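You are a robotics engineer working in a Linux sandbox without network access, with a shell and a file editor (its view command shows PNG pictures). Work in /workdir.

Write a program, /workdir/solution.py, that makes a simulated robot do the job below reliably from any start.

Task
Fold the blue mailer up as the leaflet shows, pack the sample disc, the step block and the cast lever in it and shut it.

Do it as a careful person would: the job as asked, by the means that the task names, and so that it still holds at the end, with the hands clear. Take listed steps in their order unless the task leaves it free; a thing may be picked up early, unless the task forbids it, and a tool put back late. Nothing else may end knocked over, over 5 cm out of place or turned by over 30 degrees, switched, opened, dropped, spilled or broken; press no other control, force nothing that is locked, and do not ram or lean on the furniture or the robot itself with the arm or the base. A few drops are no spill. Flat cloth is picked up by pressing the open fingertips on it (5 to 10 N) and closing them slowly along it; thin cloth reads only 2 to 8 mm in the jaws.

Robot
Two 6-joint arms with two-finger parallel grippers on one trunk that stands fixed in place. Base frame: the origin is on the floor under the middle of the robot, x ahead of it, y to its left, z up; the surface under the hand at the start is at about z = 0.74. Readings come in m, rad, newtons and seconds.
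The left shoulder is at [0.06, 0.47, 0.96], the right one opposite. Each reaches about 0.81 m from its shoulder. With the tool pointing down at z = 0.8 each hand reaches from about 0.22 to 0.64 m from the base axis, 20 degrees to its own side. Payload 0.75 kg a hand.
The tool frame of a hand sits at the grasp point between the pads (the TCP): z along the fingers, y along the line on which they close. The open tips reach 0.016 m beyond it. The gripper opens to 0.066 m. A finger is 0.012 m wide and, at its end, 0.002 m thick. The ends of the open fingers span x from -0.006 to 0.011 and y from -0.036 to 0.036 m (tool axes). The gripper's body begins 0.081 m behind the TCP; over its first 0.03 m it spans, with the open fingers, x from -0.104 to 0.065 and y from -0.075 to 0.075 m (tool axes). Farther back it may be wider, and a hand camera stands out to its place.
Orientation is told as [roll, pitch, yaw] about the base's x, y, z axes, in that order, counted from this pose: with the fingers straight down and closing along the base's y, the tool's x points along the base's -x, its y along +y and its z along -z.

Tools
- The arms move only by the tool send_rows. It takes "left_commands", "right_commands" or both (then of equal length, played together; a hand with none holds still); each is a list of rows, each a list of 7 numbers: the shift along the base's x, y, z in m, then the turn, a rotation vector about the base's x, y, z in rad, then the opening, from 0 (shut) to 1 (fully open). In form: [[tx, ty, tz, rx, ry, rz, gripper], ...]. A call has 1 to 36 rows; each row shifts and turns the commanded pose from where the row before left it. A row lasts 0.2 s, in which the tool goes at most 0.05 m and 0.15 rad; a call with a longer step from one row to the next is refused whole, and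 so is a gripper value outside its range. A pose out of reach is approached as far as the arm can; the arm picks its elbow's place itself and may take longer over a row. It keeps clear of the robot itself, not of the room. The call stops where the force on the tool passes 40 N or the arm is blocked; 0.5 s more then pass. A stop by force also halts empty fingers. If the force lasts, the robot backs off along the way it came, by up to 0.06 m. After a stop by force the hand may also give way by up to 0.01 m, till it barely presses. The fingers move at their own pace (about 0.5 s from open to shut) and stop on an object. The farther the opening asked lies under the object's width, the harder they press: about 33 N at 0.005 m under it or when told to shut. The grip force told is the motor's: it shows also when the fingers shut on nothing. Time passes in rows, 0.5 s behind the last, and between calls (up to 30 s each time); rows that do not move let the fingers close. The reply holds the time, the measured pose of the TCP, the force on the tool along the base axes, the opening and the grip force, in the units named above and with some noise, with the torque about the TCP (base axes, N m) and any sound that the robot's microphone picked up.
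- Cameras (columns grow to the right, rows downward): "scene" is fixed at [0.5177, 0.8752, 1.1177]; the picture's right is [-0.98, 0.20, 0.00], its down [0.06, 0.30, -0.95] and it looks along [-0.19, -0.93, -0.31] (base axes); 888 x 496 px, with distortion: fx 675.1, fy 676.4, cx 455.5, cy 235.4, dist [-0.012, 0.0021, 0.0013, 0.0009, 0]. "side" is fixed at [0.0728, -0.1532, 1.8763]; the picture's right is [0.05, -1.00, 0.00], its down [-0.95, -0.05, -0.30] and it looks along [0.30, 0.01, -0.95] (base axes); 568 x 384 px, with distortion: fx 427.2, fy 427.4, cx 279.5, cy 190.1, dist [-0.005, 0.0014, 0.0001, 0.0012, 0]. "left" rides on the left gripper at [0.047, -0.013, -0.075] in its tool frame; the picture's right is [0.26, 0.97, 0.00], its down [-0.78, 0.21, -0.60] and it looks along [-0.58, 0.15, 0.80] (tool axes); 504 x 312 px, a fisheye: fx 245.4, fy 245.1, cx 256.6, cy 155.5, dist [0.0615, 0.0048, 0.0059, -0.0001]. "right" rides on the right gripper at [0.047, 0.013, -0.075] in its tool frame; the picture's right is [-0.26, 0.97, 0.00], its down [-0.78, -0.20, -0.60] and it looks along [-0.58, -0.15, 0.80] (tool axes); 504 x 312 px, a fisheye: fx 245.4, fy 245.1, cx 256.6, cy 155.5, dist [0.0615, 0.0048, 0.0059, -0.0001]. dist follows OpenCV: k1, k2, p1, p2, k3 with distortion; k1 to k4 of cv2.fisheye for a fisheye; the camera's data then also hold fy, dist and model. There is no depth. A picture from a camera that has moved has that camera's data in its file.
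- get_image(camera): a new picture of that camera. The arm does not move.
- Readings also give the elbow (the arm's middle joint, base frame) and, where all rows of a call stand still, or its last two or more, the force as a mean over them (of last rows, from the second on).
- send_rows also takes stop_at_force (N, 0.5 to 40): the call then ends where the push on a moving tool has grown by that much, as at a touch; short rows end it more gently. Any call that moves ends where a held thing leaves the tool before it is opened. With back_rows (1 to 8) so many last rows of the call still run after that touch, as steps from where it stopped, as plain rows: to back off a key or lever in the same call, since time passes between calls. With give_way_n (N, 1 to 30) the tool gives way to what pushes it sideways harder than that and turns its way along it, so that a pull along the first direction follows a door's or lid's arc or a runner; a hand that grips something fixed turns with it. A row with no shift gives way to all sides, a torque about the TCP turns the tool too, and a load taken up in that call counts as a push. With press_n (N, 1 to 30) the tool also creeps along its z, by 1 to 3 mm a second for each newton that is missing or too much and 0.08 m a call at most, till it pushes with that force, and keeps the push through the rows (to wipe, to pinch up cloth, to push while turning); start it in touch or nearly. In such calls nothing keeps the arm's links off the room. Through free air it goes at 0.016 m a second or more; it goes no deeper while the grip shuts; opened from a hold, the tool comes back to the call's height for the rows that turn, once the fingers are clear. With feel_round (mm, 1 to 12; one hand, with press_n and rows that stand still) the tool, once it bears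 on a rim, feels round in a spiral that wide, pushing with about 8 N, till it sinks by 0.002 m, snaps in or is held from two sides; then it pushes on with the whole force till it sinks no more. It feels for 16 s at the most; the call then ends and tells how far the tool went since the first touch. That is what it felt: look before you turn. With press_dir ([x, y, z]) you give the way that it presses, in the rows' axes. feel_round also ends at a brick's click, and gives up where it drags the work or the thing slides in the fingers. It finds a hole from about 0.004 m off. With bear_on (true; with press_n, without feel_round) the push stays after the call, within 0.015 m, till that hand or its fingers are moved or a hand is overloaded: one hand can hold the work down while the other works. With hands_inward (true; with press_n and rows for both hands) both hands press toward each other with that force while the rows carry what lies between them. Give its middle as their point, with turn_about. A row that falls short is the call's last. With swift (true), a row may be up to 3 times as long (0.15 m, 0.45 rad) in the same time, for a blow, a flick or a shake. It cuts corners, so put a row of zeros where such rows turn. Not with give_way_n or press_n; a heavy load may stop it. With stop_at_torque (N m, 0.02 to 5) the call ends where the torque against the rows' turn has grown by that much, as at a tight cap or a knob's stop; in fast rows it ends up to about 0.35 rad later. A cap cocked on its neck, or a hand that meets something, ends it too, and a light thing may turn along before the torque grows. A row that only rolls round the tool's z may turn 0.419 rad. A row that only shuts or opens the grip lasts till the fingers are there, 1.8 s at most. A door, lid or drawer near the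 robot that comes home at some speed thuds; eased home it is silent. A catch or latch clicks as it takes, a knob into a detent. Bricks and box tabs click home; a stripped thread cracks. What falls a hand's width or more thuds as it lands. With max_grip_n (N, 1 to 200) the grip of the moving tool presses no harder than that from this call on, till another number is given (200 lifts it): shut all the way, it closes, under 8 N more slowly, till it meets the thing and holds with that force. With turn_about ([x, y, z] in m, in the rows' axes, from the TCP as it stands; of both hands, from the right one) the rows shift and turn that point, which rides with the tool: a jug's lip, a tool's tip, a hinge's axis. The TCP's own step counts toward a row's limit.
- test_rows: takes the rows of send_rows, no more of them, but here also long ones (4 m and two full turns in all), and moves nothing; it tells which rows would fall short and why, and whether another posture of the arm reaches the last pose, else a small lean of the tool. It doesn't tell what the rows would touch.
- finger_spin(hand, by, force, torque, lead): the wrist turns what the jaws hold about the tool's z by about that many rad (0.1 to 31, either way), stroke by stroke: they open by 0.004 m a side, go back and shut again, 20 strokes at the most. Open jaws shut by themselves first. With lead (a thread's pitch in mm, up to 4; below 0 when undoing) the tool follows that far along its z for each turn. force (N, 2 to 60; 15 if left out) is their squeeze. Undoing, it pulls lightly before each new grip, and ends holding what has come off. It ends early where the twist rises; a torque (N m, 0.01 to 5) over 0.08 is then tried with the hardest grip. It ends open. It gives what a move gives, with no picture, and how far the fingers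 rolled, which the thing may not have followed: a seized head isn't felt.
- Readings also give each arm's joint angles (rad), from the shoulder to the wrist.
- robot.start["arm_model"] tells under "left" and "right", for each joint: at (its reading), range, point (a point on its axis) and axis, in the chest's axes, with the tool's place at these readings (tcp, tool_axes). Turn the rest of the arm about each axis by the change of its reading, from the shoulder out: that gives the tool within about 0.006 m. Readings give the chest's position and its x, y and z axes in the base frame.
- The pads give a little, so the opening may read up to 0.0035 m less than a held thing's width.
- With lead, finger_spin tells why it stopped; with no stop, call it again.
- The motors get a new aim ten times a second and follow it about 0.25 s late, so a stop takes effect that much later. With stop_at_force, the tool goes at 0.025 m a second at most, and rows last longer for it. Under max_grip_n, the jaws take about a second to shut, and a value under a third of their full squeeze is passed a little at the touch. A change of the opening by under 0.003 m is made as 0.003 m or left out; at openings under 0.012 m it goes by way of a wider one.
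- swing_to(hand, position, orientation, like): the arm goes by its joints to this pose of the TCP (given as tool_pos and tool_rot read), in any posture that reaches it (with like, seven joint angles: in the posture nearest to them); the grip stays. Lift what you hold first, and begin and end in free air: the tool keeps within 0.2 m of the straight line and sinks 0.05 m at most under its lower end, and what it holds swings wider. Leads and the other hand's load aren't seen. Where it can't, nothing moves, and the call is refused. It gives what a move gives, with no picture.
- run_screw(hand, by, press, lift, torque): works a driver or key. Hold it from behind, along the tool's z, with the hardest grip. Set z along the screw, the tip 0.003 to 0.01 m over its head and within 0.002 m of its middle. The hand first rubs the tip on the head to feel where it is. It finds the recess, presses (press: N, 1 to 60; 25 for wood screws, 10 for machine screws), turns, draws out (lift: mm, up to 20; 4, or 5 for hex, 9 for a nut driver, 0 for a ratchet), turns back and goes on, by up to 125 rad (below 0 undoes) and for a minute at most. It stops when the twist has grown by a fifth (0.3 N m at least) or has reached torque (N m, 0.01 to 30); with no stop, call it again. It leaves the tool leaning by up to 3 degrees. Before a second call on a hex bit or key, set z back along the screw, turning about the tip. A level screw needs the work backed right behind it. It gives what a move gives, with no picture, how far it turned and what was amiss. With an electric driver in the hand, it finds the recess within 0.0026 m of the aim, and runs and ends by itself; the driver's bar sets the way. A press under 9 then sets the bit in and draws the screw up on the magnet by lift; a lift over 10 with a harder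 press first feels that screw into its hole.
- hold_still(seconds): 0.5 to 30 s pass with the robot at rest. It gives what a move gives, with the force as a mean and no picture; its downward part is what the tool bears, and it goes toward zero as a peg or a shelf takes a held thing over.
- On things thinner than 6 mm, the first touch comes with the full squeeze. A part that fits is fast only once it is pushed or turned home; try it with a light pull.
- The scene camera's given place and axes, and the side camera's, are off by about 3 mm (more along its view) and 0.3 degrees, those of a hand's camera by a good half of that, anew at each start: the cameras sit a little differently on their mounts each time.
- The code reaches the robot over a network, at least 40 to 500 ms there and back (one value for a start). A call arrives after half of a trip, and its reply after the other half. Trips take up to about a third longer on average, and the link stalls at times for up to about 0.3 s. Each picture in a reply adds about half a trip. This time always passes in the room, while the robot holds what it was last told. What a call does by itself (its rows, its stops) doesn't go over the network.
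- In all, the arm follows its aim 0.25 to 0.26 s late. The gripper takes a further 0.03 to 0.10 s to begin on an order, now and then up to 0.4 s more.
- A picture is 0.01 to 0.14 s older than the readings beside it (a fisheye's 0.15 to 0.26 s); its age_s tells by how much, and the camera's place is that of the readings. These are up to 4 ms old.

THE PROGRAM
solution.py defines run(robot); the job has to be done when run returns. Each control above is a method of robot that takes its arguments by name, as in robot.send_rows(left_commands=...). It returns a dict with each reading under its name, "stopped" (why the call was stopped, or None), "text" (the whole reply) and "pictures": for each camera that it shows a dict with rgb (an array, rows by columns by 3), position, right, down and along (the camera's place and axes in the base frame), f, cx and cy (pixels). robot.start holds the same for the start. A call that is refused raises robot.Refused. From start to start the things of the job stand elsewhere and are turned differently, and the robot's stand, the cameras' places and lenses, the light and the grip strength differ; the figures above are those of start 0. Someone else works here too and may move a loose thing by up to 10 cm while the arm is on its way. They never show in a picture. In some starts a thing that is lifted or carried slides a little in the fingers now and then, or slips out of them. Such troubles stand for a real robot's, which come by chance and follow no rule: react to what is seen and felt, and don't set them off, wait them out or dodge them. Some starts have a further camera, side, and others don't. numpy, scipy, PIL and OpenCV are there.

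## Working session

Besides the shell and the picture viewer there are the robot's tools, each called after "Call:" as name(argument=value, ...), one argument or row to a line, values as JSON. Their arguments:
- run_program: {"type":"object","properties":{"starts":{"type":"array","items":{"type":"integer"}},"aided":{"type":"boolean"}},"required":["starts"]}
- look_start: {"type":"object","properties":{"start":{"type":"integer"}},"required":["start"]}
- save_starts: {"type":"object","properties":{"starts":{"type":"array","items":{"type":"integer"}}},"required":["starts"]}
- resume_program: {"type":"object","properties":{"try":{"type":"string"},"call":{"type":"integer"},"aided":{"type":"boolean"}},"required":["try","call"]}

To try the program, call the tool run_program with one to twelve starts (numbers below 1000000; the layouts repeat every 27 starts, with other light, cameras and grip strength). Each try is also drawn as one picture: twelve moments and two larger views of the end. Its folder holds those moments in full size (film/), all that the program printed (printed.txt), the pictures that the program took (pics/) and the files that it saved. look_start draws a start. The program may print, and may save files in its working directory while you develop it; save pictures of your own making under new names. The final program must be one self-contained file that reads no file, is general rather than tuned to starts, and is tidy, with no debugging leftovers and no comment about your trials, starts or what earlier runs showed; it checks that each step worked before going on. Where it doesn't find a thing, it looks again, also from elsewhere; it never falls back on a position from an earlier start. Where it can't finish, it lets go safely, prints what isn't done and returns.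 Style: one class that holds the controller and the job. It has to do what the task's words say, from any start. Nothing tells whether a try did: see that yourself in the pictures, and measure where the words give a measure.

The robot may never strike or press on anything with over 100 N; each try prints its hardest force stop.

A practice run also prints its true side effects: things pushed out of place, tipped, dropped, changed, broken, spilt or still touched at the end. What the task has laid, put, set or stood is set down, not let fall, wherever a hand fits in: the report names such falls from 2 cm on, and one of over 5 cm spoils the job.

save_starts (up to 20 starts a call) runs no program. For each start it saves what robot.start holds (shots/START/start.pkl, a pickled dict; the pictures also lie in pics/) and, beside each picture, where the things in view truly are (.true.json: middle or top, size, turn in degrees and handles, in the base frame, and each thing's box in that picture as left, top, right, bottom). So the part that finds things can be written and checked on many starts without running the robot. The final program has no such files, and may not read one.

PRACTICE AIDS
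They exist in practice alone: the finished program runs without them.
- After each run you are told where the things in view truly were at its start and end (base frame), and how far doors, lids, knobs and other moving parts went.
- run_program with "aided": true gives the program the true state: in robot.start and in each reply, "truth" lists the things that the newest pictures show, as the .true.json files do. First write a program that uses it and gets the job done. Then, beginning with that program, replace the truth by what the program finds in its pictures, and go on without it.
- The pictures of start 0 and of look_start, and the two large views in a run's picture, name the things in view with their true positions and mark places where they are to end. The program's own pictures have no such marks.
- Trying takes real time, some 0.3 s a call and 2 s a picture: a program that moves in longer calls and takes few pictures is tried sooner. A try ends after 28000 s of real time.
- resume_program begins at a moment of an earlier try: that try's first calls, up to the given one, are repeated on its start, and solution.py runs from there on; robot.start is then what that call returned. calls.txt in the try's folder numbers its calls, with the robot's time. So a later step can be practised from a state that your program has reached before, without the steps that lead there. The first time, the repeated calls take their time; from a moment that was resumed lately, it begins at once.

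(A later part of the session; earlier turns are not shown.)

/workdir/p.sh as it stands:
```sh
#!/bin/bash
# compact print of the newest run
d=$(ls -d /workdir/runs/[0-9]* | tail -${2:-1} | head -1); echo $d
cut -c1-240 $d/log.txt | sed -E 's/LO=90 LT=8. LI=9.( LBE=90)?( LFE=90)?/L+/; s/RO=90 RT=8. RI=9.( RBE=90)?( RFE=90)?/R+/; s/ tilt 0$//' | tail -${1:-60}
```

Call:
resume_program(
  try="072_start0",
  call=379,
  aided=true,
)

```text
start 0: the program ran to its end; ended at 1098 s after 403 calls; force stops 0; side effects: none; picture: runs/077_start0/film.png
truly, at the start (base frame, m): blue mailer middle [0.281, 0.065, 0.741], turned -86.0 degrees; sample disc middle [0.59, 0.192, 0.748], turned -117.0 degrees; blue mailer inside top [0.285, 0.065, 0.743], turned -86.0 degrees; step block middle [0.525, 0.305, 0.748], turned -134.0 degrees; cast lever middle [0.506, -0.288, 0.748], turned 172.0 degrees; blue mailer left lid wing middle [0.463, 0.191, 0.741], turned to 0.0 degrees (shut 90.0, open 0.0); blue mailer left back ear middle [0.366, 0.194, 0.741], turned to 0.0 degrees (shut 90.0, open 0.0); blue mailer right wall top middle [0.294, -0.106, 0.741], turned to 0.0 degrees (shut 90.0, open 0.0); blue mailer right inner wall middle [0.297, -0.143, 0.741], turned to 0.0 degrees (shut 90.0, open 0.0); blue mailer left inner wall middle [0.266, 0.272, 0.741], turned to 0.0 degrees (shut 90.0, open 0.0); blue mailer right outer wall middle [0.291, -0.068, 0.741], turned to 0.0 degrees (shut 90.0, open 0.0); blue mailer left wall top middle [0.268, 0.235, 0.741], turned to 0.0 degrees (shut 90.0, open 0.0); blue mailer right back ear middle [0.385, -0.051, 0.741], turned to 0.0 degrees (shut 90.0, open 0.0); blue mailer left outer wall middle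 [0.271, 0.197, 0.741], turned to 0.0 degrees (shut 90.0, open 0.0); blue mailer right front ear middle [0.196, -0.065, 0.741], turned to -0.0 degrees (shut 90.0, open 0.0); blue mailer lid middle [0.471, 0.079, 0.741], turned to -0.0 degrees (shut 90.0, open 0.0)
truly, at the end (base frame, m): blue mailer middle [0.327, -0.05, 0.741], turned -79.0 degrees; blue mailer right wall top middle [0.346, -0.144, 0.811], turned to 82.3 degrees (shut 90.0, open 0.0); blue mailer right outer wall middle [0.347, -0.147, 0.776], turned to 89.7 degrees (shut 90.0, open 0.0); blue mailer right inner wall middle [0.345, -0.14, 0.777], turned to 97.0 degrees (shut 90.0, open 0.0); blue mailer lid middle [0.327, -0.05, 0.808], turned to 91.1 degrees (shut 90.0, open 0.0); blue mailer left wall top middle [0.308, 0.043, 0.811], turned to 80.0 degrees (shut 90.0, open 0.0); blue mailer front wall middle [0.266, -0.063, 0.776], turned to 89.2 degrees (shut 90.0, open 0.0); blue mailer tuck flap middle [0.269, -0.062, 0.775], turned to 88.5 degrees (shut 90.0, open 0.0); blue mailer left outer wall middle [0.307, 0.046, 0.776], turned to 89.7 degrees (shut 90.0, open 0.0); blue mailer left inner wall middle [0.309, 0.039, 0.778], turned to 99.3 degrees (shut 90.0, open 0.0); blue mailer back wall middle [0.387, -0.038, 0.776], turned to 91.1 degrees (shut 90.0, open 0.0); leaflet middle [0.725, -0.359, 0.873], turned -79.0 degrees
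truly, parts that move: blue mailer left lid wing turns from 90 (shut) to 0 (open) degrees: 0 at the start, 0 to 165.6 on the way, 95.2 at the end; blue mailer left back ear turns from 90 (shut) to 0 (open) degrees: 0 at the start, -38.5 to 150.9 on the way, 89.6 at the end; blue mailer right wall top turns from 90 (shut) to 0 (open) degrees: 0 at the start, -0.1 to 87.7 on the way, 82.3 at the end; blue mailer right inner wall turns from 90 (shut) to 0 (open) degrees: 0 at the start, -0.1 to 109 on the way, 97 at the end; blue mailer left inner wall turns from 90 (shut) to 0 (open) degrees: 0 at the start, 0 to 104.9 on the way, 99.3 at the end; blue mailer right outer wall turns from 90 (shut) to 0 (open) degrees: 0 at the start, 0 to 90.3 on the way, 89.7 at the end; blue mailer left wall top turns from 90 (shut) to 0 (open) degrees: 0 at the start, 0 to 95.8 on the way, 80 at the end; blue mailer right back ear turns from 90 (shut) to 0 (open) degrees: 0 at the start, -38.8 to 151.7 on the way, 89.5 at the end
```

```bash
cd /workdir; ./p.sh 90 | tail -n +13 | cut -c1-150
```

```text
528  r at [-16.5 -98.    4.4] err [-2.5 -3.1 -5.3] F [ -2.2  -4.3 -25.9] w 8.9
90.3 77.5 102.8 tab 91.93 1.76
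532  r at [-16.4 -99.1   5.2] err [-2.4 -4.1 -4.6] F [ 0.4 -0.3  1. ] w 13.2
89.8 77.5 102.5 tab 91.56 1.82 
   # 535 ['heard: click, click']
535  r at [-15.3 -99.2   5.1] err [-1.3 -4.3 -4.7] F [ -4.7  -4.8 -34.5] w 8.9
90.3 79.7 100.6 tab 91.88 1.50
539  r at [-16.8 -99.5   4.6] err [-2.8 -4.6 -5.2] F [2.2 0.2 2.4] w 12.9
89.7 83.8 95.7 tab 90.83 1.09 
547 look (342,-19,15.0) front=90 back=88 lid=-5 L+ R+
==== MARK right side 550 t 807.0
560 look (333,-48,12.0) front=90 back=88 lid=-7 L+ R+
==== MARK C 560 t 817.5
569 disc l at [100.2 476.9   5.4] err [ 3.9 -0.5  2.4] F [ 0.7  0.1 -2.3] w 48.2
584 set l at [-16.5  -1.3   7.1] err [0. 0. 0.] F [ 0.8 -7.1 -6.7] w 48.2
594 look (333,-48,12.0) front=90 back=88 lid=-7 L+ R+
parts {'disc': ([-18.0, -1.0], -76, 0), 'block': ([191.0, 456.0], -11, 0), 'lever': ([3.0, -401.0], -13, 0)}
601 block l at [189.8 456.9   1. ] err [-1.3  0.6 -2. ] F [-1.7  0.6 -3.4] w 29.0
615 set l at [ 6.4 48.5  4.2] err [0. 0. 0.] F [ 1.8 -2.9 -4.7] w 29.0
625 look (333,-48,12.0) front=90 back=88 lid=-7 L+ R+
parts {'disc': ([-17.0, -4.0], -77, 0), 'block': ([-0.0, 48.0], 0, 0), 'lever': ([3.0, -401.0], -13, 0)}
632 lever r at [   3.4 -401.5    2.1] err [ 0.7 -0.2 -0.9] F [-0.3  0.7 -1.5] w 0.0
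643 lever r at [ -78.7 -394.5    1.4] err [-0.1 -0.2 -1.6] F [-2.2  1.2 -5.7] w 30.7
655 set r at [  6.2 -49.1  11. ] err [0. 0. 0.] F [ 2.7  3.4 -8.1] w 30.7
665 look (333,-48,12.0) front=90 back=88 lid=-7 L+ R+
parts {'disc': ([-16.0, 1.0], -76, 0), 'block': ([-0.0, 48.0], 0, 0), 'lever': ([-5.0, -47.0], 0, 0)}
==== MARK packed 665 t 945.6
671 tuck held l at [ 72.3 -14.7 213.5] err [-1.1  0.3 -1. ] F [-2.4  3.5  0.1] w 1.7
675 look (332,-47,12.0) front=90 back=90 lid=-3 L+ R+
679 right wing r at [ 59.9 -55.3 144.3] err [ 2.  -2.9  0.1] F [ 3.1  1.8 -0.5] w 38.9
679  l at [ 74.7 -13.5 213.8] err [ 0.6  2.7 -0.7] F [-2.1  1.8  0.3] w 1.7
680 145 TRUE (331,-43,11.0) front=90 back=90 lid=-5 tuck=2 LT=80 R+ RW=139
682 right wing r at [ 65.7 -51.8 142.6] err [ 5.  -7.  -0.8] F [ 2.4  2.1 -0.9] w 12.2
682  l at [ 73.6 -13.5 214. ] err [-0.5  2.7 -0.5] F [-1.7  1.4  0.1] w 1.7
683 max TRUE (330,-44,11.0) front=90 back=90 lid=-4 tuck=2 LT=80 R+ RW=166
692 look (331,-44,11.0) front=90 back=90 lid=-5 L+ R+ RW=96
699 tuck held r at [ 69.1  14.9 214.6] err [ 1.  -0.1 -0.1] F [-4.  -2.  -0.5] w 1.7
703 look (330,-44,11.0) front=90 back=90 lid=-2 L+ R+ RW=96
706 left wing l at [ 60.1  55.4 141.5] err [ 4.1  2.9 -2.2] F [ 2.7 -4.2 -1.1] w 38.6
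706  r at [ 73.4   9.8 214.7] err [ 4.3 -5.  -0. ] F [-2.4  0.2  0. ] w 1.7
707 145 TRUE (332,-50,11.0) front=90 back=90 lid=-3 tuck=3 L+ LW=136 RT=82 RI=97 RW=96
709 left wing l at [ 65.5  48.5 138.9] err [ 6.6  3.7 -4.3] F [ 0.4 -3.3 -1.3] w 11.9
709  r at [ 72.9   9.5 214.9] err [ 3.8 -5.3  0.1] F [-1.3  1.  -0.1] w 1.7
710 max TRUE (331,-50,11.0) front=90 back=90 lid=-4 tuck=3 L+ LW=166 RT=82 RI=97 RW=96
719 look (331,-50,11.0) front=90 back=90 lid=-4 L+ LW=95 R+ RW=96
==== MARK wings 719 t 1026.3
727 look (330,-50,11.0) front=90 back=90 lid=-4 L+ LW=95 R+ RW=96
734 tuck held r at [ 66.7  15.1 211.2] err [ 0.   0.1 -3.5] F [-2.5 -1.2 -0.4] w 1.7
736  r at [ 85.1  17.8 184.2] err [-1.4  2.8  5. ] F [ 2.4  1.7 -2.2] w 1.7
738 max TRUE (330,-49,12.0) front=90 back=88 lid=-14 tuck=108 L+ LW=95 RI=97 RW=96 tilt 2
744 look (328,-49,11.0) front=90 back=89 lid=-6 tuck=61 L+ LW=95 R+ RW=96
==== MARK tuck 744 t 1055.0
749 (-6, 61) r at [ 72.2  23.  207.3] err [-3.7  3.  -4.5] F [-5.  -2.5 -1.4] w 66.0
750  TRUE (328,-49,11.0) front=90 back=90 lid=-4 tuck=71 L+ LW=95 RW=96
751 (2, 92) r at [ 40.3  23.9 180.9] err [-6.3  3.9 -0.1] F [ 3.7  2.2 -1.4] w 59.1
752  TRUE (328,-49,11.0) front=90 back=91 lid=6 tuck=89 L+ LW=95 RW=96
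753 (10, 112) r at [ 24.1  22.6 161. ] err [-4.5  2.6  2.6] F [ 2.5  0.9 -3.9] w 47.9
754  TRUE (328,-49,11.0) front=90 back=91 lid=14 tuck=106 L+ LW=95 RW=96
755 (22, 116) r at [  8.6  21.5 149.6] err [-3.5  1.5  1.2] F [-2.2 -1.2 -3.6] w 45.2
756  TRUE (328,-49,11.0) front=90 back=91 lid=25 tuck=111 L+ LW=95 RW=96
757 (35, 120) r at [ -7.2  20.5 136.5] err [-4.3  0.5  2.2] F [-2.1 -3.6 -2. ] w 42.2
758  TRUE (328,-50,11.0) front=90 back=91 lid=37 tuck=112 L+ LW=95 RW=96
759 (48, 120) r at [-19.9  20.4 119.6] err [-4.4  0.4  1.5] F [-2.4 -3.8 -1.7] w 42.2
760  TRUE (328,-50,11.0) front=90 back=91 lid=49 tuck=111 L+ LW=95 RW=96
761 (58, 120) r at [-27.5  20.5 105.7] err [-4.9  0.5  1.9] F [ 2.1  0.8 -4.6] w 42.2
762  TRUE (328,-50,11.0) front=90 back=91 lid=59 tuck=111 L+ LW=95 RW=96
763 (67, 116) r at [-31.6  19.   93.7] err [-3.4 -1.   3.5] F [ 0.6 -1.3 -2.5] w 45.5
764  TRUE (329,-50,11.0) front=90 back=91 lid=65 tuck=108 L+ LW=95 RW=96
765 68 r at [-41.4  15.4 104.7] err [ 0.2 -4.6  3.1] F [ 0.4  2.4 -3.4] w 66.0
766  TRUE (327,-50,11.0) front=89 back=91 lid=65 tuck=104 L+ LW=95 RW=96
767 80 r at [-46.2  16.3  90.3] err [ 0.3 -3.7  4.1] F [-0.9  0.2 -4.3] w 66.0
768  TRUE (327,-50,11.0) front=89 back=91 lid=76 tuck=100 L+ LW=95 RW=96
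769 91 r at [-48.4  16.   74.8] err [-0.3 -4.   3.3] F [-0.9 -0.  -3.6] w 66.0
770  TRUE (327,-50,11.0) front=89 back=91 lid=87 tuck=92 L+ LW=95 RW=96
772 91 r at [-50.7  14.9  69.3] err [-2.6 -5.1 -2.2] F [-0.9 -0.1 -5.7] w 66.0
773 pressed TRUE (327,-50,11.0) front=89 back=91 lid=91 tuck=88 L+ LW=95 RW=96
==== MARK pressed 773 t 1088.6
782 look (327,-50,11.0) front=89 back=91 lid=91 tuck=88 L+ LW=95 R+ RW=96
==== MARK shut 782 t 1097.2
```

```bash
cd /workdir; ls; wc -l src/*.py; cat mk.sh p.sh; cat src/10_geom.py
```

```text
__pycache__
dev
mk.sh
mont.py
p.sh
pics
runs
shots
solution.py
src
src_bak1
start0
t1.py
v
  180 src/10_geom.py
  224 src/20_model.py
  186 src/30_ctrl.py
   65 src/40_steps.py
  307 src/50_fold.py
  121 src/55_pack.py
  117 src/60_shut.py
   70 src/dev.py
 1270 total
#!/bin/bash
cat /workdir/src/[0-9]*.py /workdir/src/dev.py - > /workdir/solution.py
python3 -m py_compile /workdir/solution.py
#!/bin/bash
# compact print of the newest run
d=$(ls -d /workdir/runs/[0-9]* | tail -${2:-1} | head -1); echo $d
cut -c1-240 $d/log.txt | sed -E 's/LO=90 LT=8. LI=9.( LBE=90)?( LFE=90)?/L+/; s/RO=90 RT=8. RI=9.( RBE=90)?( RFE=90)?/R+/; s/ tilt 0$//' | tail -${1:-60}
"""Fold the blue mailer, pack three parts in it and shut it.

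Lengths are in mm and angles in degrees; only the calls to the robot use m and rad.
Box frame: origin under the middle of the base panel, x toward the lid, y to the left, z up.
A hand pose is [x, y, z, lean_x, lean_y, spin, opening, fx, fy, fz]: the point between the
fingertips, the lean of the fingers from straight down, the heading of the gripper's bulky side,
the opening, and the force in N with which the fingertips are to push there.
"""
import re
from types import SimpleNamespace

import cv2
import numpy as np
from scipy.spatial.transform import Rotation

HANDS = ("left", "right")
CAMERAS = ("left", "right", "scene")
SIDE = {"left": 1, "right": -1}
OTHER = {"left": "right", "right": "left"}
TABLE = 740.0
JAWS = 66.0
TIP = np.array([4.0, 0.0, 16.0])
TOOL_DOWN = np.diag([-1.0, 1.0, -1.0])
DEAD_BAND = np.array([0.12, 0.62, 0.33, 0.15, 0.25, 0.12])
STIFFNESS = np.array([1190.0, 3900.0, 3700.0, 850.0, 2100.0, 500.0])  # N mm per degree
UP = np.array([0.0, 0.0, 1.0])
PLACE = ("x", "y", "yaw")
WIDTHS = {"disc": 48.6, "block": 29.2, "lever": 30.2}
SLOTS = {"disc": (-16, 0), "block": (6, 48), "lever": (6, -50)}


def sin(a):
    return np.sin(np.radians(a))


def cos(a):
    return np.cos(np.radians(a))


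def heading(v):
    return float(np.degrees(np.arctan2(v[1], v[0])))


def wrap(a, middle=0.0, period=360.0):
    return (a - middle + period / 2) % period - period / 2 + middle


def unit(v):
    return np.asarray(v, float) / np.linalg.norm(v)


def turn(v):
    """Rotation matrix of a rotation vector in degrees."""
    return cv2.Rodrigues(np.radians(np.asarray(v, float)))[0]


def turn_of(R):
    return Rotation.from_matrix(R).as_rotvec(degrees=True)


# ---------------------------------------------------------------------------------- arms

def hand_pose(x, y, z, lean_x=0.0, lean_y=0.0, spin=0.0, opening=0.0, force=(0, 0, 0)):
    return np.array([x, y, z, lean_x, lean_y, spin, opening, *force], float)


def changed(pose, shift=(0, 0, 0), opening=None, force=(0, 0, 0)):
    return hand_pose(*pose[:3] + shift, *pose[3:6], pose[6] if opening is None else opening, force)


def attitude(pose):
    return turn([pose[4], -pose[3], 0]) @ turn(UP * pose[5]) @ TOOL_DOWN


def pose_of(hand, tip, R, opening):
    z = R[:, 2]
    lean = z[:2] * np.degrees(np.arccos(np.clip(-z[2], -1, 1))) / (np.hypot(*z[:2]) + 1e-9)
    spin = heading(turn([-lean[1], lean[0], 0]) @ -R[:, 0])
    return unwound(hand, hand_pose(*tip, *lean, spin, opening))


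def joint_axes(hand, tip, R):
    """Axis and a point on it for the six joints, from the shoulder out."""
    shoulder = np.array([60.0, 470.0 * SIDE[hand], 960.0])
    wrist = tip - R @ (TIP + [0, 0, 200])
    span = wrist - shoulder
    reach = np.linalg.norm(span)
    out = unit([span[0], span[1], 0])
    rise = np.arcsin(span[2] / reach) + np.arccos(min(1.0, (reach ** 2 + 306 ** 2 - 300 ** 2) / (612 * reach)))
    elbow = shoulder + 306 * (out * np.cos(rise) + UP * np.sin(rise))
    across, forearm = np.cross(UP, out), unit(wrist - elbow)
    return [(UP, shoulder), (across, shoulder), (across, elbow), (forearm, wrist),
            (unit(np.cross(forearm, R[:, 2])), wrist), (R[:, 2], wrist)]


def arm_span(hand, pose):
    """The distance from the shoulder to the wrist."""
    axes = joint_axes(hand, pose[:3], attitude(pose))
    return np.linalg.norm(axes[3][1] - axes[0][1])


def unwound(hand, pose):
    """The pose with the whole turns of its spin chosen as the wrist's last joint needs them."""
    R = attitude(pose)
    axes = [axis for axis, _ in joint_axes(hand, pose[:3], R)]
    roll = np.degrees(np.arctan2(np.cross(axes[4], R[:, 1]) @ axes[5], axes[4] @ R[:, 1]))
    return np.r_[pose[:5], wrap(pose[5], heading(axes[1]) - 90 - roll), pose[6:]]


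def true_frame(hand, tip, R, offsets):
    """Where a hand that reads (tip, R) is, given the errors of its joint readings."""
    for (axis, point), offset in reversed(list(zip(joint_axes(hand, tip, R), offsets))):
        Q = turn(axis * offset)
        tip, R = point + Q @ (tip - point), Q @ R
    return tip, R


def read_frame(hand, tip, R, offsets):
    """The inverse of true_frame."""
    p, Q = tip, R
    for _ in range(4):
        p1, Q1 = true_frame(hand, p, Q, offsets)
        p, Q = p + tip - p1, R @ Q1.T @ Q
    return p, Q


# ------------------------------------------------------------------------------- cameras

def make_camera(data):
    u, _, v = np.linalg.svd(np.stack([data["right"], data["down"], data["along"]], 1))
    rgb = np.asarray(data["rgb"])
    smooth = cv2.GaussianBlur(rgb.astype(np.float32), (0, 0), 0.7)
    light = smooth.mean(-1)
    blue = (smooth[..., 2] - smooth[..., 0]) / (3 * light + 20)
    blue /= np.percentile(blue[blue > 0.13], 60) if (blue > 0.13).sum() > 50 else 0.25
    dark = (light < 0.4 * np.percentile(light, 90)) & (np.abs(blue) < 0.4)
    votes = cv2.resize(np.where(blue > 0.5, 1, dark - 1.0).astype(np.float32), None, fx=0.5, fy=0.5, interpolation=cv2.INTER_AREA)
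    return SimpleNamespace(p=np.array(data["position"]) * 1000, R=u @ v, rgb=rgb, light=light, blue=blue, votes=votes,
                           dark=dark.astype(np.float32), fisheye=data.get("model") == "fisheye",
                           f=np.array([data["f"], data.get("fy", data["f"])]),
                           c=np.array([data["cx"], data["cy"]]), k=np.array(data.get("dist", [0.0] * 5), float))


def shifted(cam, twist):
    """The camera moved by twist: a shift, and a turn about its pivot."""
    Q = turn(twist[3:])
    return SimpleNamespace(**{**vars(cam), "R": Q @ cam.R, "p": cam.pivot + Q @ (cam.p - cam.pivot) + twist[:3]})


def project(cam, points):
    q, k = (points - cam.p) @ cam.R, cam.k
    if cam.fisheye:
        r = np.hypot(q[..., :1], q[..., 1:2]) + 1e-9
        t = np.arctan2(r, q[..., 2:])
        return cam.c + cam.f * q[..., :2] * t * np.polyval([*k[3::-1], 1], t * t) / r
    a, b = np.moveaxis(q[..., :2] / np.maximum(q[..., 2:], 1.0), -1, 0)
    r2 = np.minimum(a * a + b * b, 2.0)
    g = np.polyval([k[4], k[1], k[0], 1], r2)
    return cam.c + cam.f * np.stack([a * g + 2 * k[2] * a * b + k[3] * (r2 + 2 * a * a),
                                     b * g + k[2] * (r2 + 2 * b * b) + 2 * k[3] * a * b], -1)


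def rays(cam, pixels):
    m = (np.asarray(pixels, float) - cam.c) / cam.f
    if cam.fisheye:
        d = np.linalg.norm(m, axis=1, keepdims=True) + 1e-9
        t = d
        for _ in range(10):
            t = d / np.polyval([*cam.k[3::-1], 1], t * t)
        return np.c_[np.sin(t) * m / d, np.cos(t)] @ cam.R.T
    q = np.c_[cv2.undistortPoints(m[:, None], np.eye(3), cam.k)[:, 0], np.ones(len(m))]
    return q / np.linalg.norm(q, axis=1, keepdims=True) @ cam.R.T


def sample(image, pixels, outside=None):
    q = pixels.astype(np.float32)
    border = dict(borderMode=cv2.BORDER_REPLICATE) if outside is None else dict(borderValue=outside)
    return cv2.remap(image, q[..., 0], q[..., 1], cv2.INTER_LINEAR, **border)
```

```bash
cd /workdir; cat src/20_model.py
```

```text
# -------------------------------------------------------------------------------- mailer

HALF = 1.4


def mailer_panels():
    """For each panel of the flat blank: its parent, a point and the axis of its crease, its outline."""
    table = {
        "base": (None, (0, 0), (0, 0), [(-61.5, -98.3), (61.5, -98.3), (61.5, 98.3), (-61.5, 98.3)]),
        "front": ("base", (-61.5, 0), (0, 1), [(-61.5, -95), (-61.5, 95), (-130.7, 95), (-130.7, -95)]),
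        "back": ("base", (61.5, 0), (0, -1), [(61.5, -95), (130.7, -95), (130.7, 95), (61.5, 95)]),
        "lid": ("back", (130.7, 0), (0, -1), [(130.7, -87.2), (250.4, -87.2), (250.4, 87.2), (130.7, 87.2)]),
        "tuck": ("lid", (250.4, 0), (0, -1), [(250.4, -82.5), (291, -82.5), (302, -79.5), (310, -71.5), (313, -60.5),
                                              (313, 60.5), (310, 71.5), (302, 79.5), (291, 82.5), (250.4, 82.5)])}
    ear = [(65, 95), (128.5, 95), (126, 128.5), (112.5, 152.5), (68, 152.5), (65, 149)]
    for hand, s in SIDE.items():
        for name, parent, y, outline in (
                ("outer", "base", 98.3, [(-63, 98.3), (63, 98.3), (63, 167.2), (-63, 167.2)]),
                ("top", hand + " outer", 167.2, [(-58.5, 167.2), (58.5, 167.2), (58.5, 174.1), (-58.5, 174.1)]),
                ("inner", hand + " top", 174.1, [(-58.5, 174.1), (58.5, 174.1), (55.7, 242), (-55.7, 242)]),
                ("back ear", "back", 95, ear),
                ("front ear", "front", 95, [(-a, b) for a, b in ear]),
                ("wing", "lid", 87.2, [(134.5, 87.2), (243.5, 87.2), (222.5, 147), (184.5, 147), (165, 132),
                                       (152, 119), (143, 108), (137, 97)])):
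            table[f"{hand} {name}"] = (parent, (0, s * y), (s, 0), [(a, s * b) for a, b in outline])
    panels = {}
    for name, (parent, point, axis, outline) in table.items():
        corners = np.array(outline, float)
        if cv2.contourArea(corners.astype(np.float32), True) < 0:
            corners = corners[::-1]
        panels[name] = SimpleNamespace(parent=parent, point=np.array([*point, 0.0]), axis=np.array([*axis, 0.0]),
                                       corners=corners, chain=[name] + (panels[parent].chain if parent else []))
    return panels


def edge_samples(step, phase):
    """Points along all panel edges: panel index, place and direction on the flat blank."""
    rows = []
    for i, panel in enumerate(PANELS.values()):
        for a, b in zip(panel.corners, np.roll(panel.corners, -1, 0)):
            n = max(1, int(np.linalg.norm(b - a) / step))
            rows += [(i, *(a + (b - a) * (j + phase) / n), 0, *unit(b - a), 0) for j in range(n)]
    rows = np.array(rows)
    return rows[:, 0].astype(int), rows[:, 1:4], rows[:, 4:]


PANELS = mailer_panels()
NAMES = list(PANELS)
EDGE_PANEL, EDGE_POINT, EDGE_WAY = edge_samples(5.0, 0.5)
RIM_PANEL, RIM_POINT, _ = edge_samples(35.0, 0.0)


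def panel_frames(box):
    """Rotations and shifts that take points of the flat blank to the room, one for each panel."""
    Rs, ts = [turn(UP * box["yaw"])], [np.array([box["x"], box["y"], TABLE + HALF])]
    for name in NAMES[1:]:
        panel = PANELS[name]
        R, t = Rs[NAMES.index(panel.parent)], ts[NAMES.index(panel.parent)]
        Q = turn(panel.axis * box[name])
        Rs.append(R @ Q)
        ts.append(t + R @ (panel.point - Q @ panel.point))
    return np.array(Rs), np.array(ts)


def first_hit(frames, origin, directions, grow=0.0):
    """Distance to the first panel on each ray, and that panel's index or -1."""
    depth, who = np.full(len(directions), np.inf), np.full(len(directions), -1)
    for i, (R, t, panel) in enumerate(zip(*frames, PANELS.values())):
        a, d = R.T @ (origin - t), directions @ R
        s = (np.sign(a[2]) * HALF - a[2]) / np.where(np.abs(d[:, 2]) < 1e-9, 1e-9, d[:, 2])
        edges = np.roll(panel.corners, -1, 0) - panel.corners
        normals = edges[:, ::-1] * [1, -1] / np.linalg.norm(edges, axis=1, keepdims=True)
        beyond = (a[:2] + s[:, None] * d[:, :2]) @ normals.T - (panel.corners * normals).sum(1)
        hit = (s > 0) & (s < depth) & (beyond.max(1) < grow)
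        depth[hit], who[hit] = s[hit], i
    return depth, who


def visible_edges(frames, cam):
    """The edge points that the camera sees, with their pixels and outward normals in the picture."""
    Rs, ts = frames
    facing = np.sign(np.einsum("nj,nj->n", Rs[:, :, 2], cam.p - ts))[EDGE_PANEL, None]
    points = np.einsum("nij,nj->ni", Rs[EDGE_PANEL], EDGE_POINT + facing * HALF * UP) + ts[EDGE_PANEL]
    pixels = project(cam, points)
    way = project(cam, points + np.einsum("nij,nj->ni", Rs[EDGE_PANEL], EDGE_WAY)) - pixels
    normals = way[:, ::-1] * [-1, 1] * facing / (np.linalg.norm(way, axis=1, keepdims=True) + 1e-9)
    keep = (pixels > 3).all(1) & (pixels < np.array(cam.light.shape[::-1]) - 4).all(1) & ((points - cam.p) @ cam.R[:, 2] > 10)
    edges = SimpleNamespace(panel=EDGE_PANEL[keep], points=points[keep], pixels=pixels[keep], normals=normals[keep])
    if not keep.any():
        return None
    distance = np.linalg.norm(edges.points - cam.p, axis=1)
    seen = first_hit(frames, cam.p, (edges.points - cam.p) / distance[:, None])[0] > distance - 4
    seen &= first_hit(frames, cam.p, rays(cam, edges.pixels - 2 * edges.normals))[1] >= 0
    seen &= first_hit(frames, cam.p, rays(cam, edges.pixels + 3 * edges.normals), 1.5)[1] < 0
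    return SimpleNamespace(**{k: v[seen] for k, v in vars(edges).items()}) if seen.any() else None


def edge_offsets(cam, edges, reach):
    """How far along its normal each edge point is from the nearest rim of blue card; nan where there is none."""
    steps = np.arange(-reach - 5, reach + 5.1)
    lines = edges.pixels[:, None] + steps[None, :, None] * edges.normals[:, None]
    blue, dark = sample(cam.blue, lines), sample(cam.dark, lines)
    k = np.arange(4, len(steps) - 6)
    rim = ((blue[:, k] >= 0.5) & (blue[:, k + 1] < 0.5) & (blue[:, k - 2] > 0.6) & (blue[:, k + 3] < 0.35)
           & (dark[:, k + 4] + dark[:, k + 6] < 1.2))
    offsets = np.where(rim, steps[k] + (blue[:, k] - 0.5) / np.maximum(blue[:, k] - blue[:, k + 1], 1e-6), 1e9)
    nearest = offsets[np.arange(len(offsets)), np.abs(offsets).argmin(1)]
    middle = len(steps) // 2
    return np.where(nearest < 1e8, nearest, np.nan), (dark[:, middle - 2] < 0.5) & (dark[:, middle + 4] < 0.5)


def fit_mailer(box, free, cams, shared=(), reaches=(20, 12, 8, 5, 3, 3)):
    """Fit the mailer's outline to pictures.

    free gives the spread of each quantity of box that may change, shared the spread of unknowns that move
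    the cameras through each camera's matrix `lever`. Each camera may also move by its own `slack`.
    """
    keys, n = list(free), len(free) + len(shared)
    spread = np.concatenate([list(free.values()), shared] + [cam.slack for cam in cams])
    x = np.zeros(len(spread))
    for reach in reaches:
        now = {**box, **{k: box[k] + d for k, d in zip(keys, x * spread)}}
        frames = Rs, ts = panel_frames(now)
        rows, misses, expected = [np.zeros((0, len(x)))], [np.zeros(0)], 0
        for j, cam in enumerate(cams):
            lever = np.zeros((6, len(x)))
            lever[:, n + 6 * j:n + 6 * j + 6] = np.eye(6)
            if len(shared):
                lever[:, len(keys):n] = cam.lever
            cam = shifted(cam, lever @ (x * spread))
            edges = visible_edges(frames, cam)
            if edges is None:
                continue
            miss, clear = edge_offsets(cam, edges, reach)
            expected += clear.sum()
            slope = np.stack([((project(cam, edges.points + e) - edges.pixels) * edges.normals).sum(1)
                              for e in np.eye(3) * 0.1], 1) * 10
            J = -np.c_[slope, np.radians(np.cross(edges.points - cam.pivot, slope))] @ lever
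            for i, key in enumerate(keys):
                if key in ("x", "y"):
                    J[:, i] = slope[:, "xy".index(key)]
                elif key == "yaw":
                    J[:, i] = np.radians(np.cross(edges.points - ts[0], slope)[:, 2])
                else:
                    m, panel = NAMES.index(key), PANELS[key]
                    carried = np.array([key in p.chain for p in PANELS.values()])[edges.panel]
                    arm = edges.points - Rs[m] @ panel.point - ts[m]
                    J[:, i] = np.radians(np.cross(arm, slope) @ Rs[m] @ panel.axis) * carried
            rows.append(J[np.isfinite(miss)] * spread)
            misses.append(miss[np.isfinite(miss)])
        J, miss, step, scale = np.concatenate(rows), np.concatenate(misses), np.zeros(len(x)), max(reach / 4, 0.8)
        for _ in range(6):
            weight = 1 / (1 + ((miss - J @ step) / scale) ** 2) / (3 * scale) ** 2
            H = J.T @ (J * weight[:, None]) + np.eye(len(x))
            step = np.linalg.solve(H, J.T @ (weight * miss) - x)
        x += step
    good = int((np.abs(miss - J @ step) < 1.5).sum())
    return SimpleNamespace(box={**box, **{k: float(box[k] + d) for k, d in zip(keys, x * spread)}},
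                           shared=(x * spread)[len(keys):n], good=good, share=good / max(expected, 1),
                           doubt=dict(zip(keys, np.sqrt(np.diag(np.linalg.inv(H))) * spread)))


def overlap(box, cams):
    """How many more pixels of blue card than of anything else the mailer would cover."""
    Rs, ts = panel_frames(box)
    points = np.einsum("nij,nj->ni", Rs[RIM_PANEL], RIM_POINT) + ts[RIM_PANEL]
    total = 0.0
    for cam in cams:
        pixels = np.round(np.clip(project(cam, points), -3000, 3000) * 8 - 4).astype(np.int32)
        mask = np.zeros(cam.votes.shape, np.uint8)
        for i in range(len(NAMES)):
            cv2.fillPoly(mask, [pixels[RIM_PANEL == i]], 1, shift=4)
        total += cv2.mean(cam.votes, mask)[0] * cv2.countNonZero(mask)
    return total


def scan_mailer(guess, free, cams):
    """Move the quantities named in free, one at a time, to where the mailer covers the blue pixels best."""
    ways = [{key: 1} for key in free]
    ways += [{key: 1, PANELS[key].parent: -1} for key in ("lid", "tuck") if key in free and PANELS[key].parent in free]

    def score(box):
        return overlap(box, cams) - 20 * sum(np.log1p(((box[key] - guess[key]) / spread) ** 2) for key, spread in free.items())

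    best, top = guess, score(guess)
    for steps in ((0.5, 1, 1.6, 2.3, 3, 4, 5), (0.3, 0.7, 1.2, 2), (0.15, 0.4, 0.8)):
        for way in ways:
            start, spread = best, min(free[key] for key in way)
            for step in np.r_[steps, np.negative(steps)] * spread:
                box = {**start, **{key: start[key] + sign * step for key, sign in way.items()}}
                value = score(box) if all(-100 < box[key] < 175 for key in way if key in PANELS) else -np.inf
                if value > top:
                    best, top = box, value
    return best


def table_map(cam, z, step):
    """A grid over the table at height z, and its pixels."""
    x, y = np.meshgrid(np.arange(40, 950, step), np.arange(-650, 650, step), indexing="ij")
    points = np.stack([x, y, np.full_like(x, z)], -1).astype(float)
    pixels = project(cam, points)
    pixels[(points - cam.p) @ cam.R[:, 2] < 10] = -9
    return points, pixels


def search_blank(cams, step=5):
    """Place and heading of the flat blank, by sliding its shape over a top view of all that is blue."""
    votes = 0
    for cam in cams:
        points, pixels = table_map(cam, TABLE + 2 * HALF, step)
        votes = votes + sample(np.where(cam.blue > 0.5, 1, cam.dark - 1).astype(np.float32), pixels, 0)
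    size = 330 // step
    votes = cv2.copyMakeBorder(votes, *[size] * 4, cv2.BORDER_CONSTANT, value=0)
    best = (-np.inf,)
    for yaw in range(-180, 180, 3):
        shape = np.zeros((2 * size + 1,) * 2, np.float32)
        for panel in PANELS.values():
            corners = (panel.corners @ turn(UP * yaw)[:2, :2].T)[:, ::-1] / step + size
            cv2.fillConvexPoly(shape, np.round(corners * 16).astype(np.int32), 1.0, shift=4)
        _, score, _, (j, i) = cv2.minMaxLoc(cv2.matchTemplate(votes, shape, cv2.TM_CCORR))
        best = max(best, (score, *points[i, j, :2], yaw))
    return {**dict.fromkeys(NAMES[1:], 0.0), **dict(zip(("x", "y", "yaw"), map(float, best[1:])))}
```

```bash
cd /workdir; cat src/30_ctrl.py src/40_steps.py
```

```text
class Trouble(Exception):
    """A step did not go as planned."""


class Job:
    """The controller and the job."""

    def __init__(self, robot):
        self.robot = robot
        self.reading = {k: v for k, v in robot.start.items() if k != "pictures"}
        self.offsets = {hand: np.zeros(6) for hand in HANDS}
        self.mounts = {name: np.zeros(6) for name in CAMERAS}
        self.sent, self.goal, self.lead = {}, {}, {hand: np.zeros(6) for hand in HANDS}
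        for hand in HANDS:
            self.restart(hand, self.reading[hand + "_width"] * 1000)
        self.box = None
        self.parts = {}
        self.heard, self.laden = "", False

    # ---------------------------------------------------------------------------- readings

    def call(self, name, **arguments):
        reply = getattr(self.robot, name)(**arguments)
        self.reading.update({k: v for k, v in reply.items() if k != "pictures"})
        self.heard += "".join(line for line in reply["text"].splitlines() if line.startswith("heard"))
        return reply

    def read(self, hand):
        R = Rotation.from_euler("xyz", self.reading[hand + "_tool_rot"]).as_matrix() @ TOOL_DOWN
        return np.array(self.reading[hand + "_tool_pos"]) * 1000 + R @ TIP, R

    def width(self, hand):
        return self.reading[hand + "_width"] * 1000

    def force(self, hand):
        return np.array(self.reading[hand + "_contact_force"])

    def pose(self, hand):
        return pose_of(hand, *true_frame(hand, *self.read(hand), self.offsets[hand]), self.width(hand))

    def restart(self, hand, opening):
        """Take the measured pose for the commanded one."""
        self.sent[hand] = self.read(hand)
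        self.goal[hand] = hand_pose(*self.pose(hand)[:6], opening)
        self.lead[hand] = np.zeros(6)

    def room(self, hand, x, y, z, toward=0.0, tilt=0.0, spin=0.0, opening=0.0, force=(0, 0, 0)):
        """A hand pose given in the box frame; the fingers lean by tilt and point to the heading toward."""
        yaw = self.box["yaw"]
        place = turn(UP * yaw) @ [x, y, z] + [self.box["x"], self.box["y"], TABLE]
        return unwound(hand, hand_pose(*place, tilt * cos(toward + yaw), tilt * sin(toward + yaw), spin + yaw,
                                       opening, turn(UP * yaw) @ force))

    def local(self, point):
        return turn(UP * -self.box["yaw"]) @ (np.asarray(point)[:3] - [self.box["x"], self.box["y"], TABLE])

    # ------------------------------------------------------------------------------ motion

    def move(self, paths, speed=200.0, rest=0, **options):
        """Take each hand in paths through its poses."""
        tracks = {hand: [self.goal[hand]] for hand in paths}
        for k in range(max(map(len, paths.values()))):
            steps = {hand: poses[min(k, len(poses) - 1)] - tracks[hand][-1] for hand, poses in paths.items()}
            n = int(np.ceil(max(max(np.linalg.norm(step[:3]) / (speed * 0.2), np.linalg.norm(step[7:]) / 6, 0.5,
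                                    (np.linalg.norm(step[3:5]) + abs(step[5])) / 6.5) for step in steps.values())))
            for hand, step in steps.items():
                tracks[hand] += [tracks[hand][-1] + step * (i + 1) / n for i in range(n)]
        tracks = {hand: track[1:] + track[-1:] * rest for hand, track in tracks.items()}
        while any(tracks.values()):
            commands = {hand + "_commands": [self.row(hand, pose) for pose in track[:36]] for hand, track in tracks.items()}
            reply = self.call("send_rows", **commands, **options)
            stop, done = reply["stopped"], 36
            if stop and "left the tool" in stop and not self.laden:
                # Card that shifts between the jaws ends a call, too: go on from that row.
                done, count = int(re.search(r"row (\d+)", reply["text"])[1]), max(map(len, tracks.values()))
                tracks = {hand: tracks.get(hand, [self.goal[hand]] * count) for hand in HANDS}
                tracks = {hand: track + track[-1:] * (done >= count) for hand, track in tracks.items()}
                self.sent = {hand: self.read(hand) for hand in HANDS}
            elif stop:
                for hand in HANDS:
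                    self.restart(hand, self.goal[hand][6])
                raise Trouble(stop)
            for hand in tracks:
                if f"{hand} hand out of reach" in reply["text"]:
                    self.sent[hand] = self.read(hand)
            tracks = {hand: track[done:] for hand, track in tracks.items()}

    def aim(self, hand, pose):
        return read_frame(hand, pose[:3], attitude(pose), self.offsets[hand])

    def command(self, hand, pose):
        """What to command next for pose: each soft joint is led by its dead band and by its load."""
        (p0, R0), (p1, R1) = self.aim(hand, self.goal[hand]), self.aim(hand, pose)
        J = np.array([[*np.radians(np.cross(axis, p1 - point)), *axis] for axis, point in joint_axes(hand, p1, R1)]).T
        travel = np.linalg.lstsq(J, np.r_[p1 - p0, turn_of(R1 @ R0.T)], rcond=None)[0]
        self.lead[hand] = np.clip(self.lead[hand] + 4 * travel, -DEAD_BAND, DEAD_BAND)
        return true_frame(hand, p1, R1, self.lead[hand] + np.degrees(pose[7:] @ J[:3]) / STIFFNESS)

    def rebase(self, hand, force):
        """Go on from where the hand has got to, taking it to push there with this force."""
        self.goal[hand] = changed(self.pose(hand), 0, self.goal[hand][6], force)
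        self.sent[hand] = self.command(hand, self.goal[hand])

    def row(self, hand, pose):
        (p0, R0), (p1, R1) = self.sent[hand], self.command(hand, pose)
        shift, swing = p1 - R1 @ TIP - p0 + R0 @ TIP, turn_of(R1 @ R0.T)
        shift *= min(1.0, 49.5 / (np.linalg.norm(shift) + 1e-9))
        swing *= min(1.0, 8.5 / (np.linalg.norm(swing) + 1e-9))
        R1 = turn(swing) @ R0
        self.sent[hand], self.goal[hand] = (p0 - R0 @ TIP + shift + R1 @ TIP, R1), np.array(pose, float)
        return [*map(float, shift / 1000), *map(float, np.radians(swing)), float(np.clip(pose[6] / JAWS, 0, 1))]

    def go(self, hand, *poses, **options):
        return self.move({hand: poses}, **options)

    def by(self, hand, shift, opening=None, force=(0, 0, 0)):
        """The hand's commanded pose, shifted."""
        return changed(self.goal[hand], shift, opening, force)

    def settle(self, *hands, within=2.0, tries=3):
        """Correct the commands until the soft joints have brought the free hands where they were told."""
        for _ in range(tries):
            paths = {}
            for hand in hands:
                (p, R), (p0, R0) = self.read(hand), self.aim(hand, self.goal[hand])
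                if np.linalg.norm(p - p0) > within or np.linalg.norm(turn_of(R @ R0.T)) > within:
                    paths[hand] = [self.goal[hand]]
                    self.goal[hand] = self.pose(hand)
                    self.sent[hand] = (self.sent[hand][0] + 0.7 * (p - p0),
                                       turn(0.7 * turn_of(R @ R0.T)) @ self.sent[hand][1])
            if not paths:
                return
            self.move(paths)

    def land(self, *hands, limit=24.0, step=3.0):
        """Lower the hands until they bear on something, and take that place for their goal."""
        free = list(hands)
        for _ in range(int(limit / step)):
            before = {hand: self.pose(hand)[2] for hand in free}
            self.move({hand: [self.by(hand, UP * -step)] for hand in free})
            free = [hand for hand in free if before[hand] - self.pose(hand)[2] > 0.35 * step or self.force(hand)[2] < 4]
            if not free:
                break
        for hand in hands:
            self.rebase(hand, UP * -np.clip(self.force(hand)[2], 4, 12))
        return not free

    # ------------------------------------------------------------------------------ vision

    def picture(self, name):
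        """A new picture, with the camera's place as read."""
        cam = make_camera(self.call("get_image", camera=name)["pictures"][name])
        cam.name = name
        if name in HANDS:
            cam.hand = self.read(name)
        return cam

    def placed(self, cam):
        """The camera where the calibration puts it, and how it answers to changes of the calibration."""
        cam = SimpleNamespace(**vars(cam), lever=np.zeros((6, 12 + 6 * len(self.mounts))))
        column, mount = 12 + 6 * list(self.mounts).index(cam.name), self.mounts[cam.name]
        axes = np.eye(3)
        if cam.name in HANDS:
            (p0, R0), (p1, axes) = cam.hand, true_frame(cam.name, *cam.hand, self.offsets[cam.name])
            cam.p, cam.R = p1 + axes @ R0.T @ (cam.p - p0), axes @ R0.T @ cam.R
            for i, (axis, point) in enumerate(joint_axes(cam.name, p1, axes)):
                cam.lever[:, 6 * HANDS.index(cam.name) + i] = [*np.radians(np.cross(axis, cam.p - point)), *axis]
        cam.lever[:, column:column + 6] = np.kron(np.eye(2), axes)
        cam.pivot = cam.p
        cam.slack = np.repeat([1.0, 0.25] if cam.name in HANDS else [0.3, 0.03], 3)
        return shifted(cam, cam.lever[:, column:column + 6] @ mount)

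    def calibrate(self, pictures, reaches):
        """Fit the blank's place, the joints' errors and the cameras' mounts to pictures of the flat blank."""
        spread = np.concatenate([[1.0, 1.0, 1.2, 2.5, 2.0, 2.0] * 2] +
                                [np.repeat([2.0, 0.25] if name in HANDS else [4.0, 0.35], 3) for name in self.mounts])
        fit = fit_mailer(self.box, {"x": 20, "y": 20, "yaw": 3}, [self.placed(cam) for cam in pictures], spread, reaches)
        self.box = fit.box
        for i, name in enumerate(self.mounts):
            self.mounts[name] = self.mounts[name] + fit.shared[12 + 6 * i:18 + 6 * i]
        for i, hand in enumerate(HANDS):
            aim = self.aim(hand, self.goal[hand])
            self.offsets[hand] = self.offsets[hand] + fit.shared[6 * i:6 * i + 6]
            self.goal[hand][:6] = pose_of(hand, *true_frame(hand, *aim, self.offsets[hand]), 0)[:6]
        return fit


    # --------------------------------------------------------------------------- setting up

    def home(self, hand):
        """Out of the way, with the hand's camera on the middle of the table."""
        return hand_pose(330, 340 * SIDE[hand], 950, 0, -18 * SIDE[hand], -100 * SIDE[hand], JAWS)

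    def go_home(self, *hands):
        self.move({hand: [self.home(hand)] for hand in hands})
        for hand in hands:
            self.restart(hand, JAWS)
            self.go(hand, self.home(hand))

    def survey(self):
        """Find the blank, and calibrate the arms and cameras on it."""
        self.go_home(*HANDS)
        pictures = [self.picture(name) for name in CAMERAS]
        self.box = search_blank(pictures)
        self.calibrate(pictures[-1:], (12, 8, 5, 3))
        middle = self.room("left", 60, 0, 0)
        x, y = np.clip(middle[0], 330, 390), np.clip(middle[1], -60, 60)
        for hand, s in SIDE.items():
            for dx, dy, z, tilt, spin in ((20, 110, 110, 0, -150), (0, 190, 70, 35, -140), (0, 90, 110, 0, -90),
                                          (0, 170, 70, 30, -90), (-30, 80, 100, 0, 0), (0, 190, 70, 50, 0)):
                self.go(hand, hand_pose(x + dx, y + s * dy, TABLE + z, 0, -s * tilt, s * spin, JAWS), rest=1)
                pictures.append(self.picture(hand))
            self.go_home(hand)
        self.calibrate(pictures, (30, 24, 16, 12, 8, 5))
        fit = self.calibrate(pictures, (8, 5, 3, 3))
        print('survey', fit.good, round(fit.share, 2), boxtext(self.box), self.offsets); self.angles()  #D

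    def drag(self, x, y, yaw):
        """Slide the flat blank to a new place under the fingertips of both hands."""
        start = np.array([self.box[key] for key in PLACE])
        step = np.array([x, y, yaw]) - start

        def at(hand, share, height):
            s, bearing = SIDE[hand], 70 * SIDE[hand] + (share - 0.5) * step[2]
            point = start[:2] + share * step[:2] + 120 * np.array([cos(bearing), sin(bearing)])
            return hand_pose(*point, TABLE + height, -6, -18 * s, -15 * s)

        self.move({hand: [at(hand, 0, 70), at(hand, 0, 12)] for hand in HANDS})
        self.settle(*HANDS)
        self.move({hand: [at(hand, 0, -2)] for hand in HANDS}, speed=60)
        self.move({hand: [at(hand, share, -2) for share in (0, 0, 0, 0, *np.linspace(0, 1.04, 9))] for hand in HANDS},
                  speed=60, press_n=8, press_dir=[0, 0, -1])
        self.show('left'); self.show('right')  #D
        self.box.update(x=x, y=y, yaw=yaw)
        self.release(*HANDS)
        self.look(astray=15)

    def place_blank(self):
        """Turn the blank's lid to the left, where both hands reach its front and back walls."""
        x, y, yaw = 380, 45, 85
        for _ in range(9):
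            self.box["yaw"] = wrap(self.box["yaw"], yaw - 60)
            rest = yaw - self.box["yaw"]
            if abs(rest) < 5 and np.hypot(x - self.box["x"], y - self.box["y"]) < 14:
                return
            most = 62 if self.box["x"] > 305 and abs(self.box["y"] - 50) < 120 else 28
            if abs(rest) > 32:
                self.drag(330, 80, self.box["yaw"] + np.clip(rest - 24 * np.sign(rest), -most, most))
            else:
                self.drag(x, y, yaw)
        raise Trouble("the blank could not be slid into place")
```

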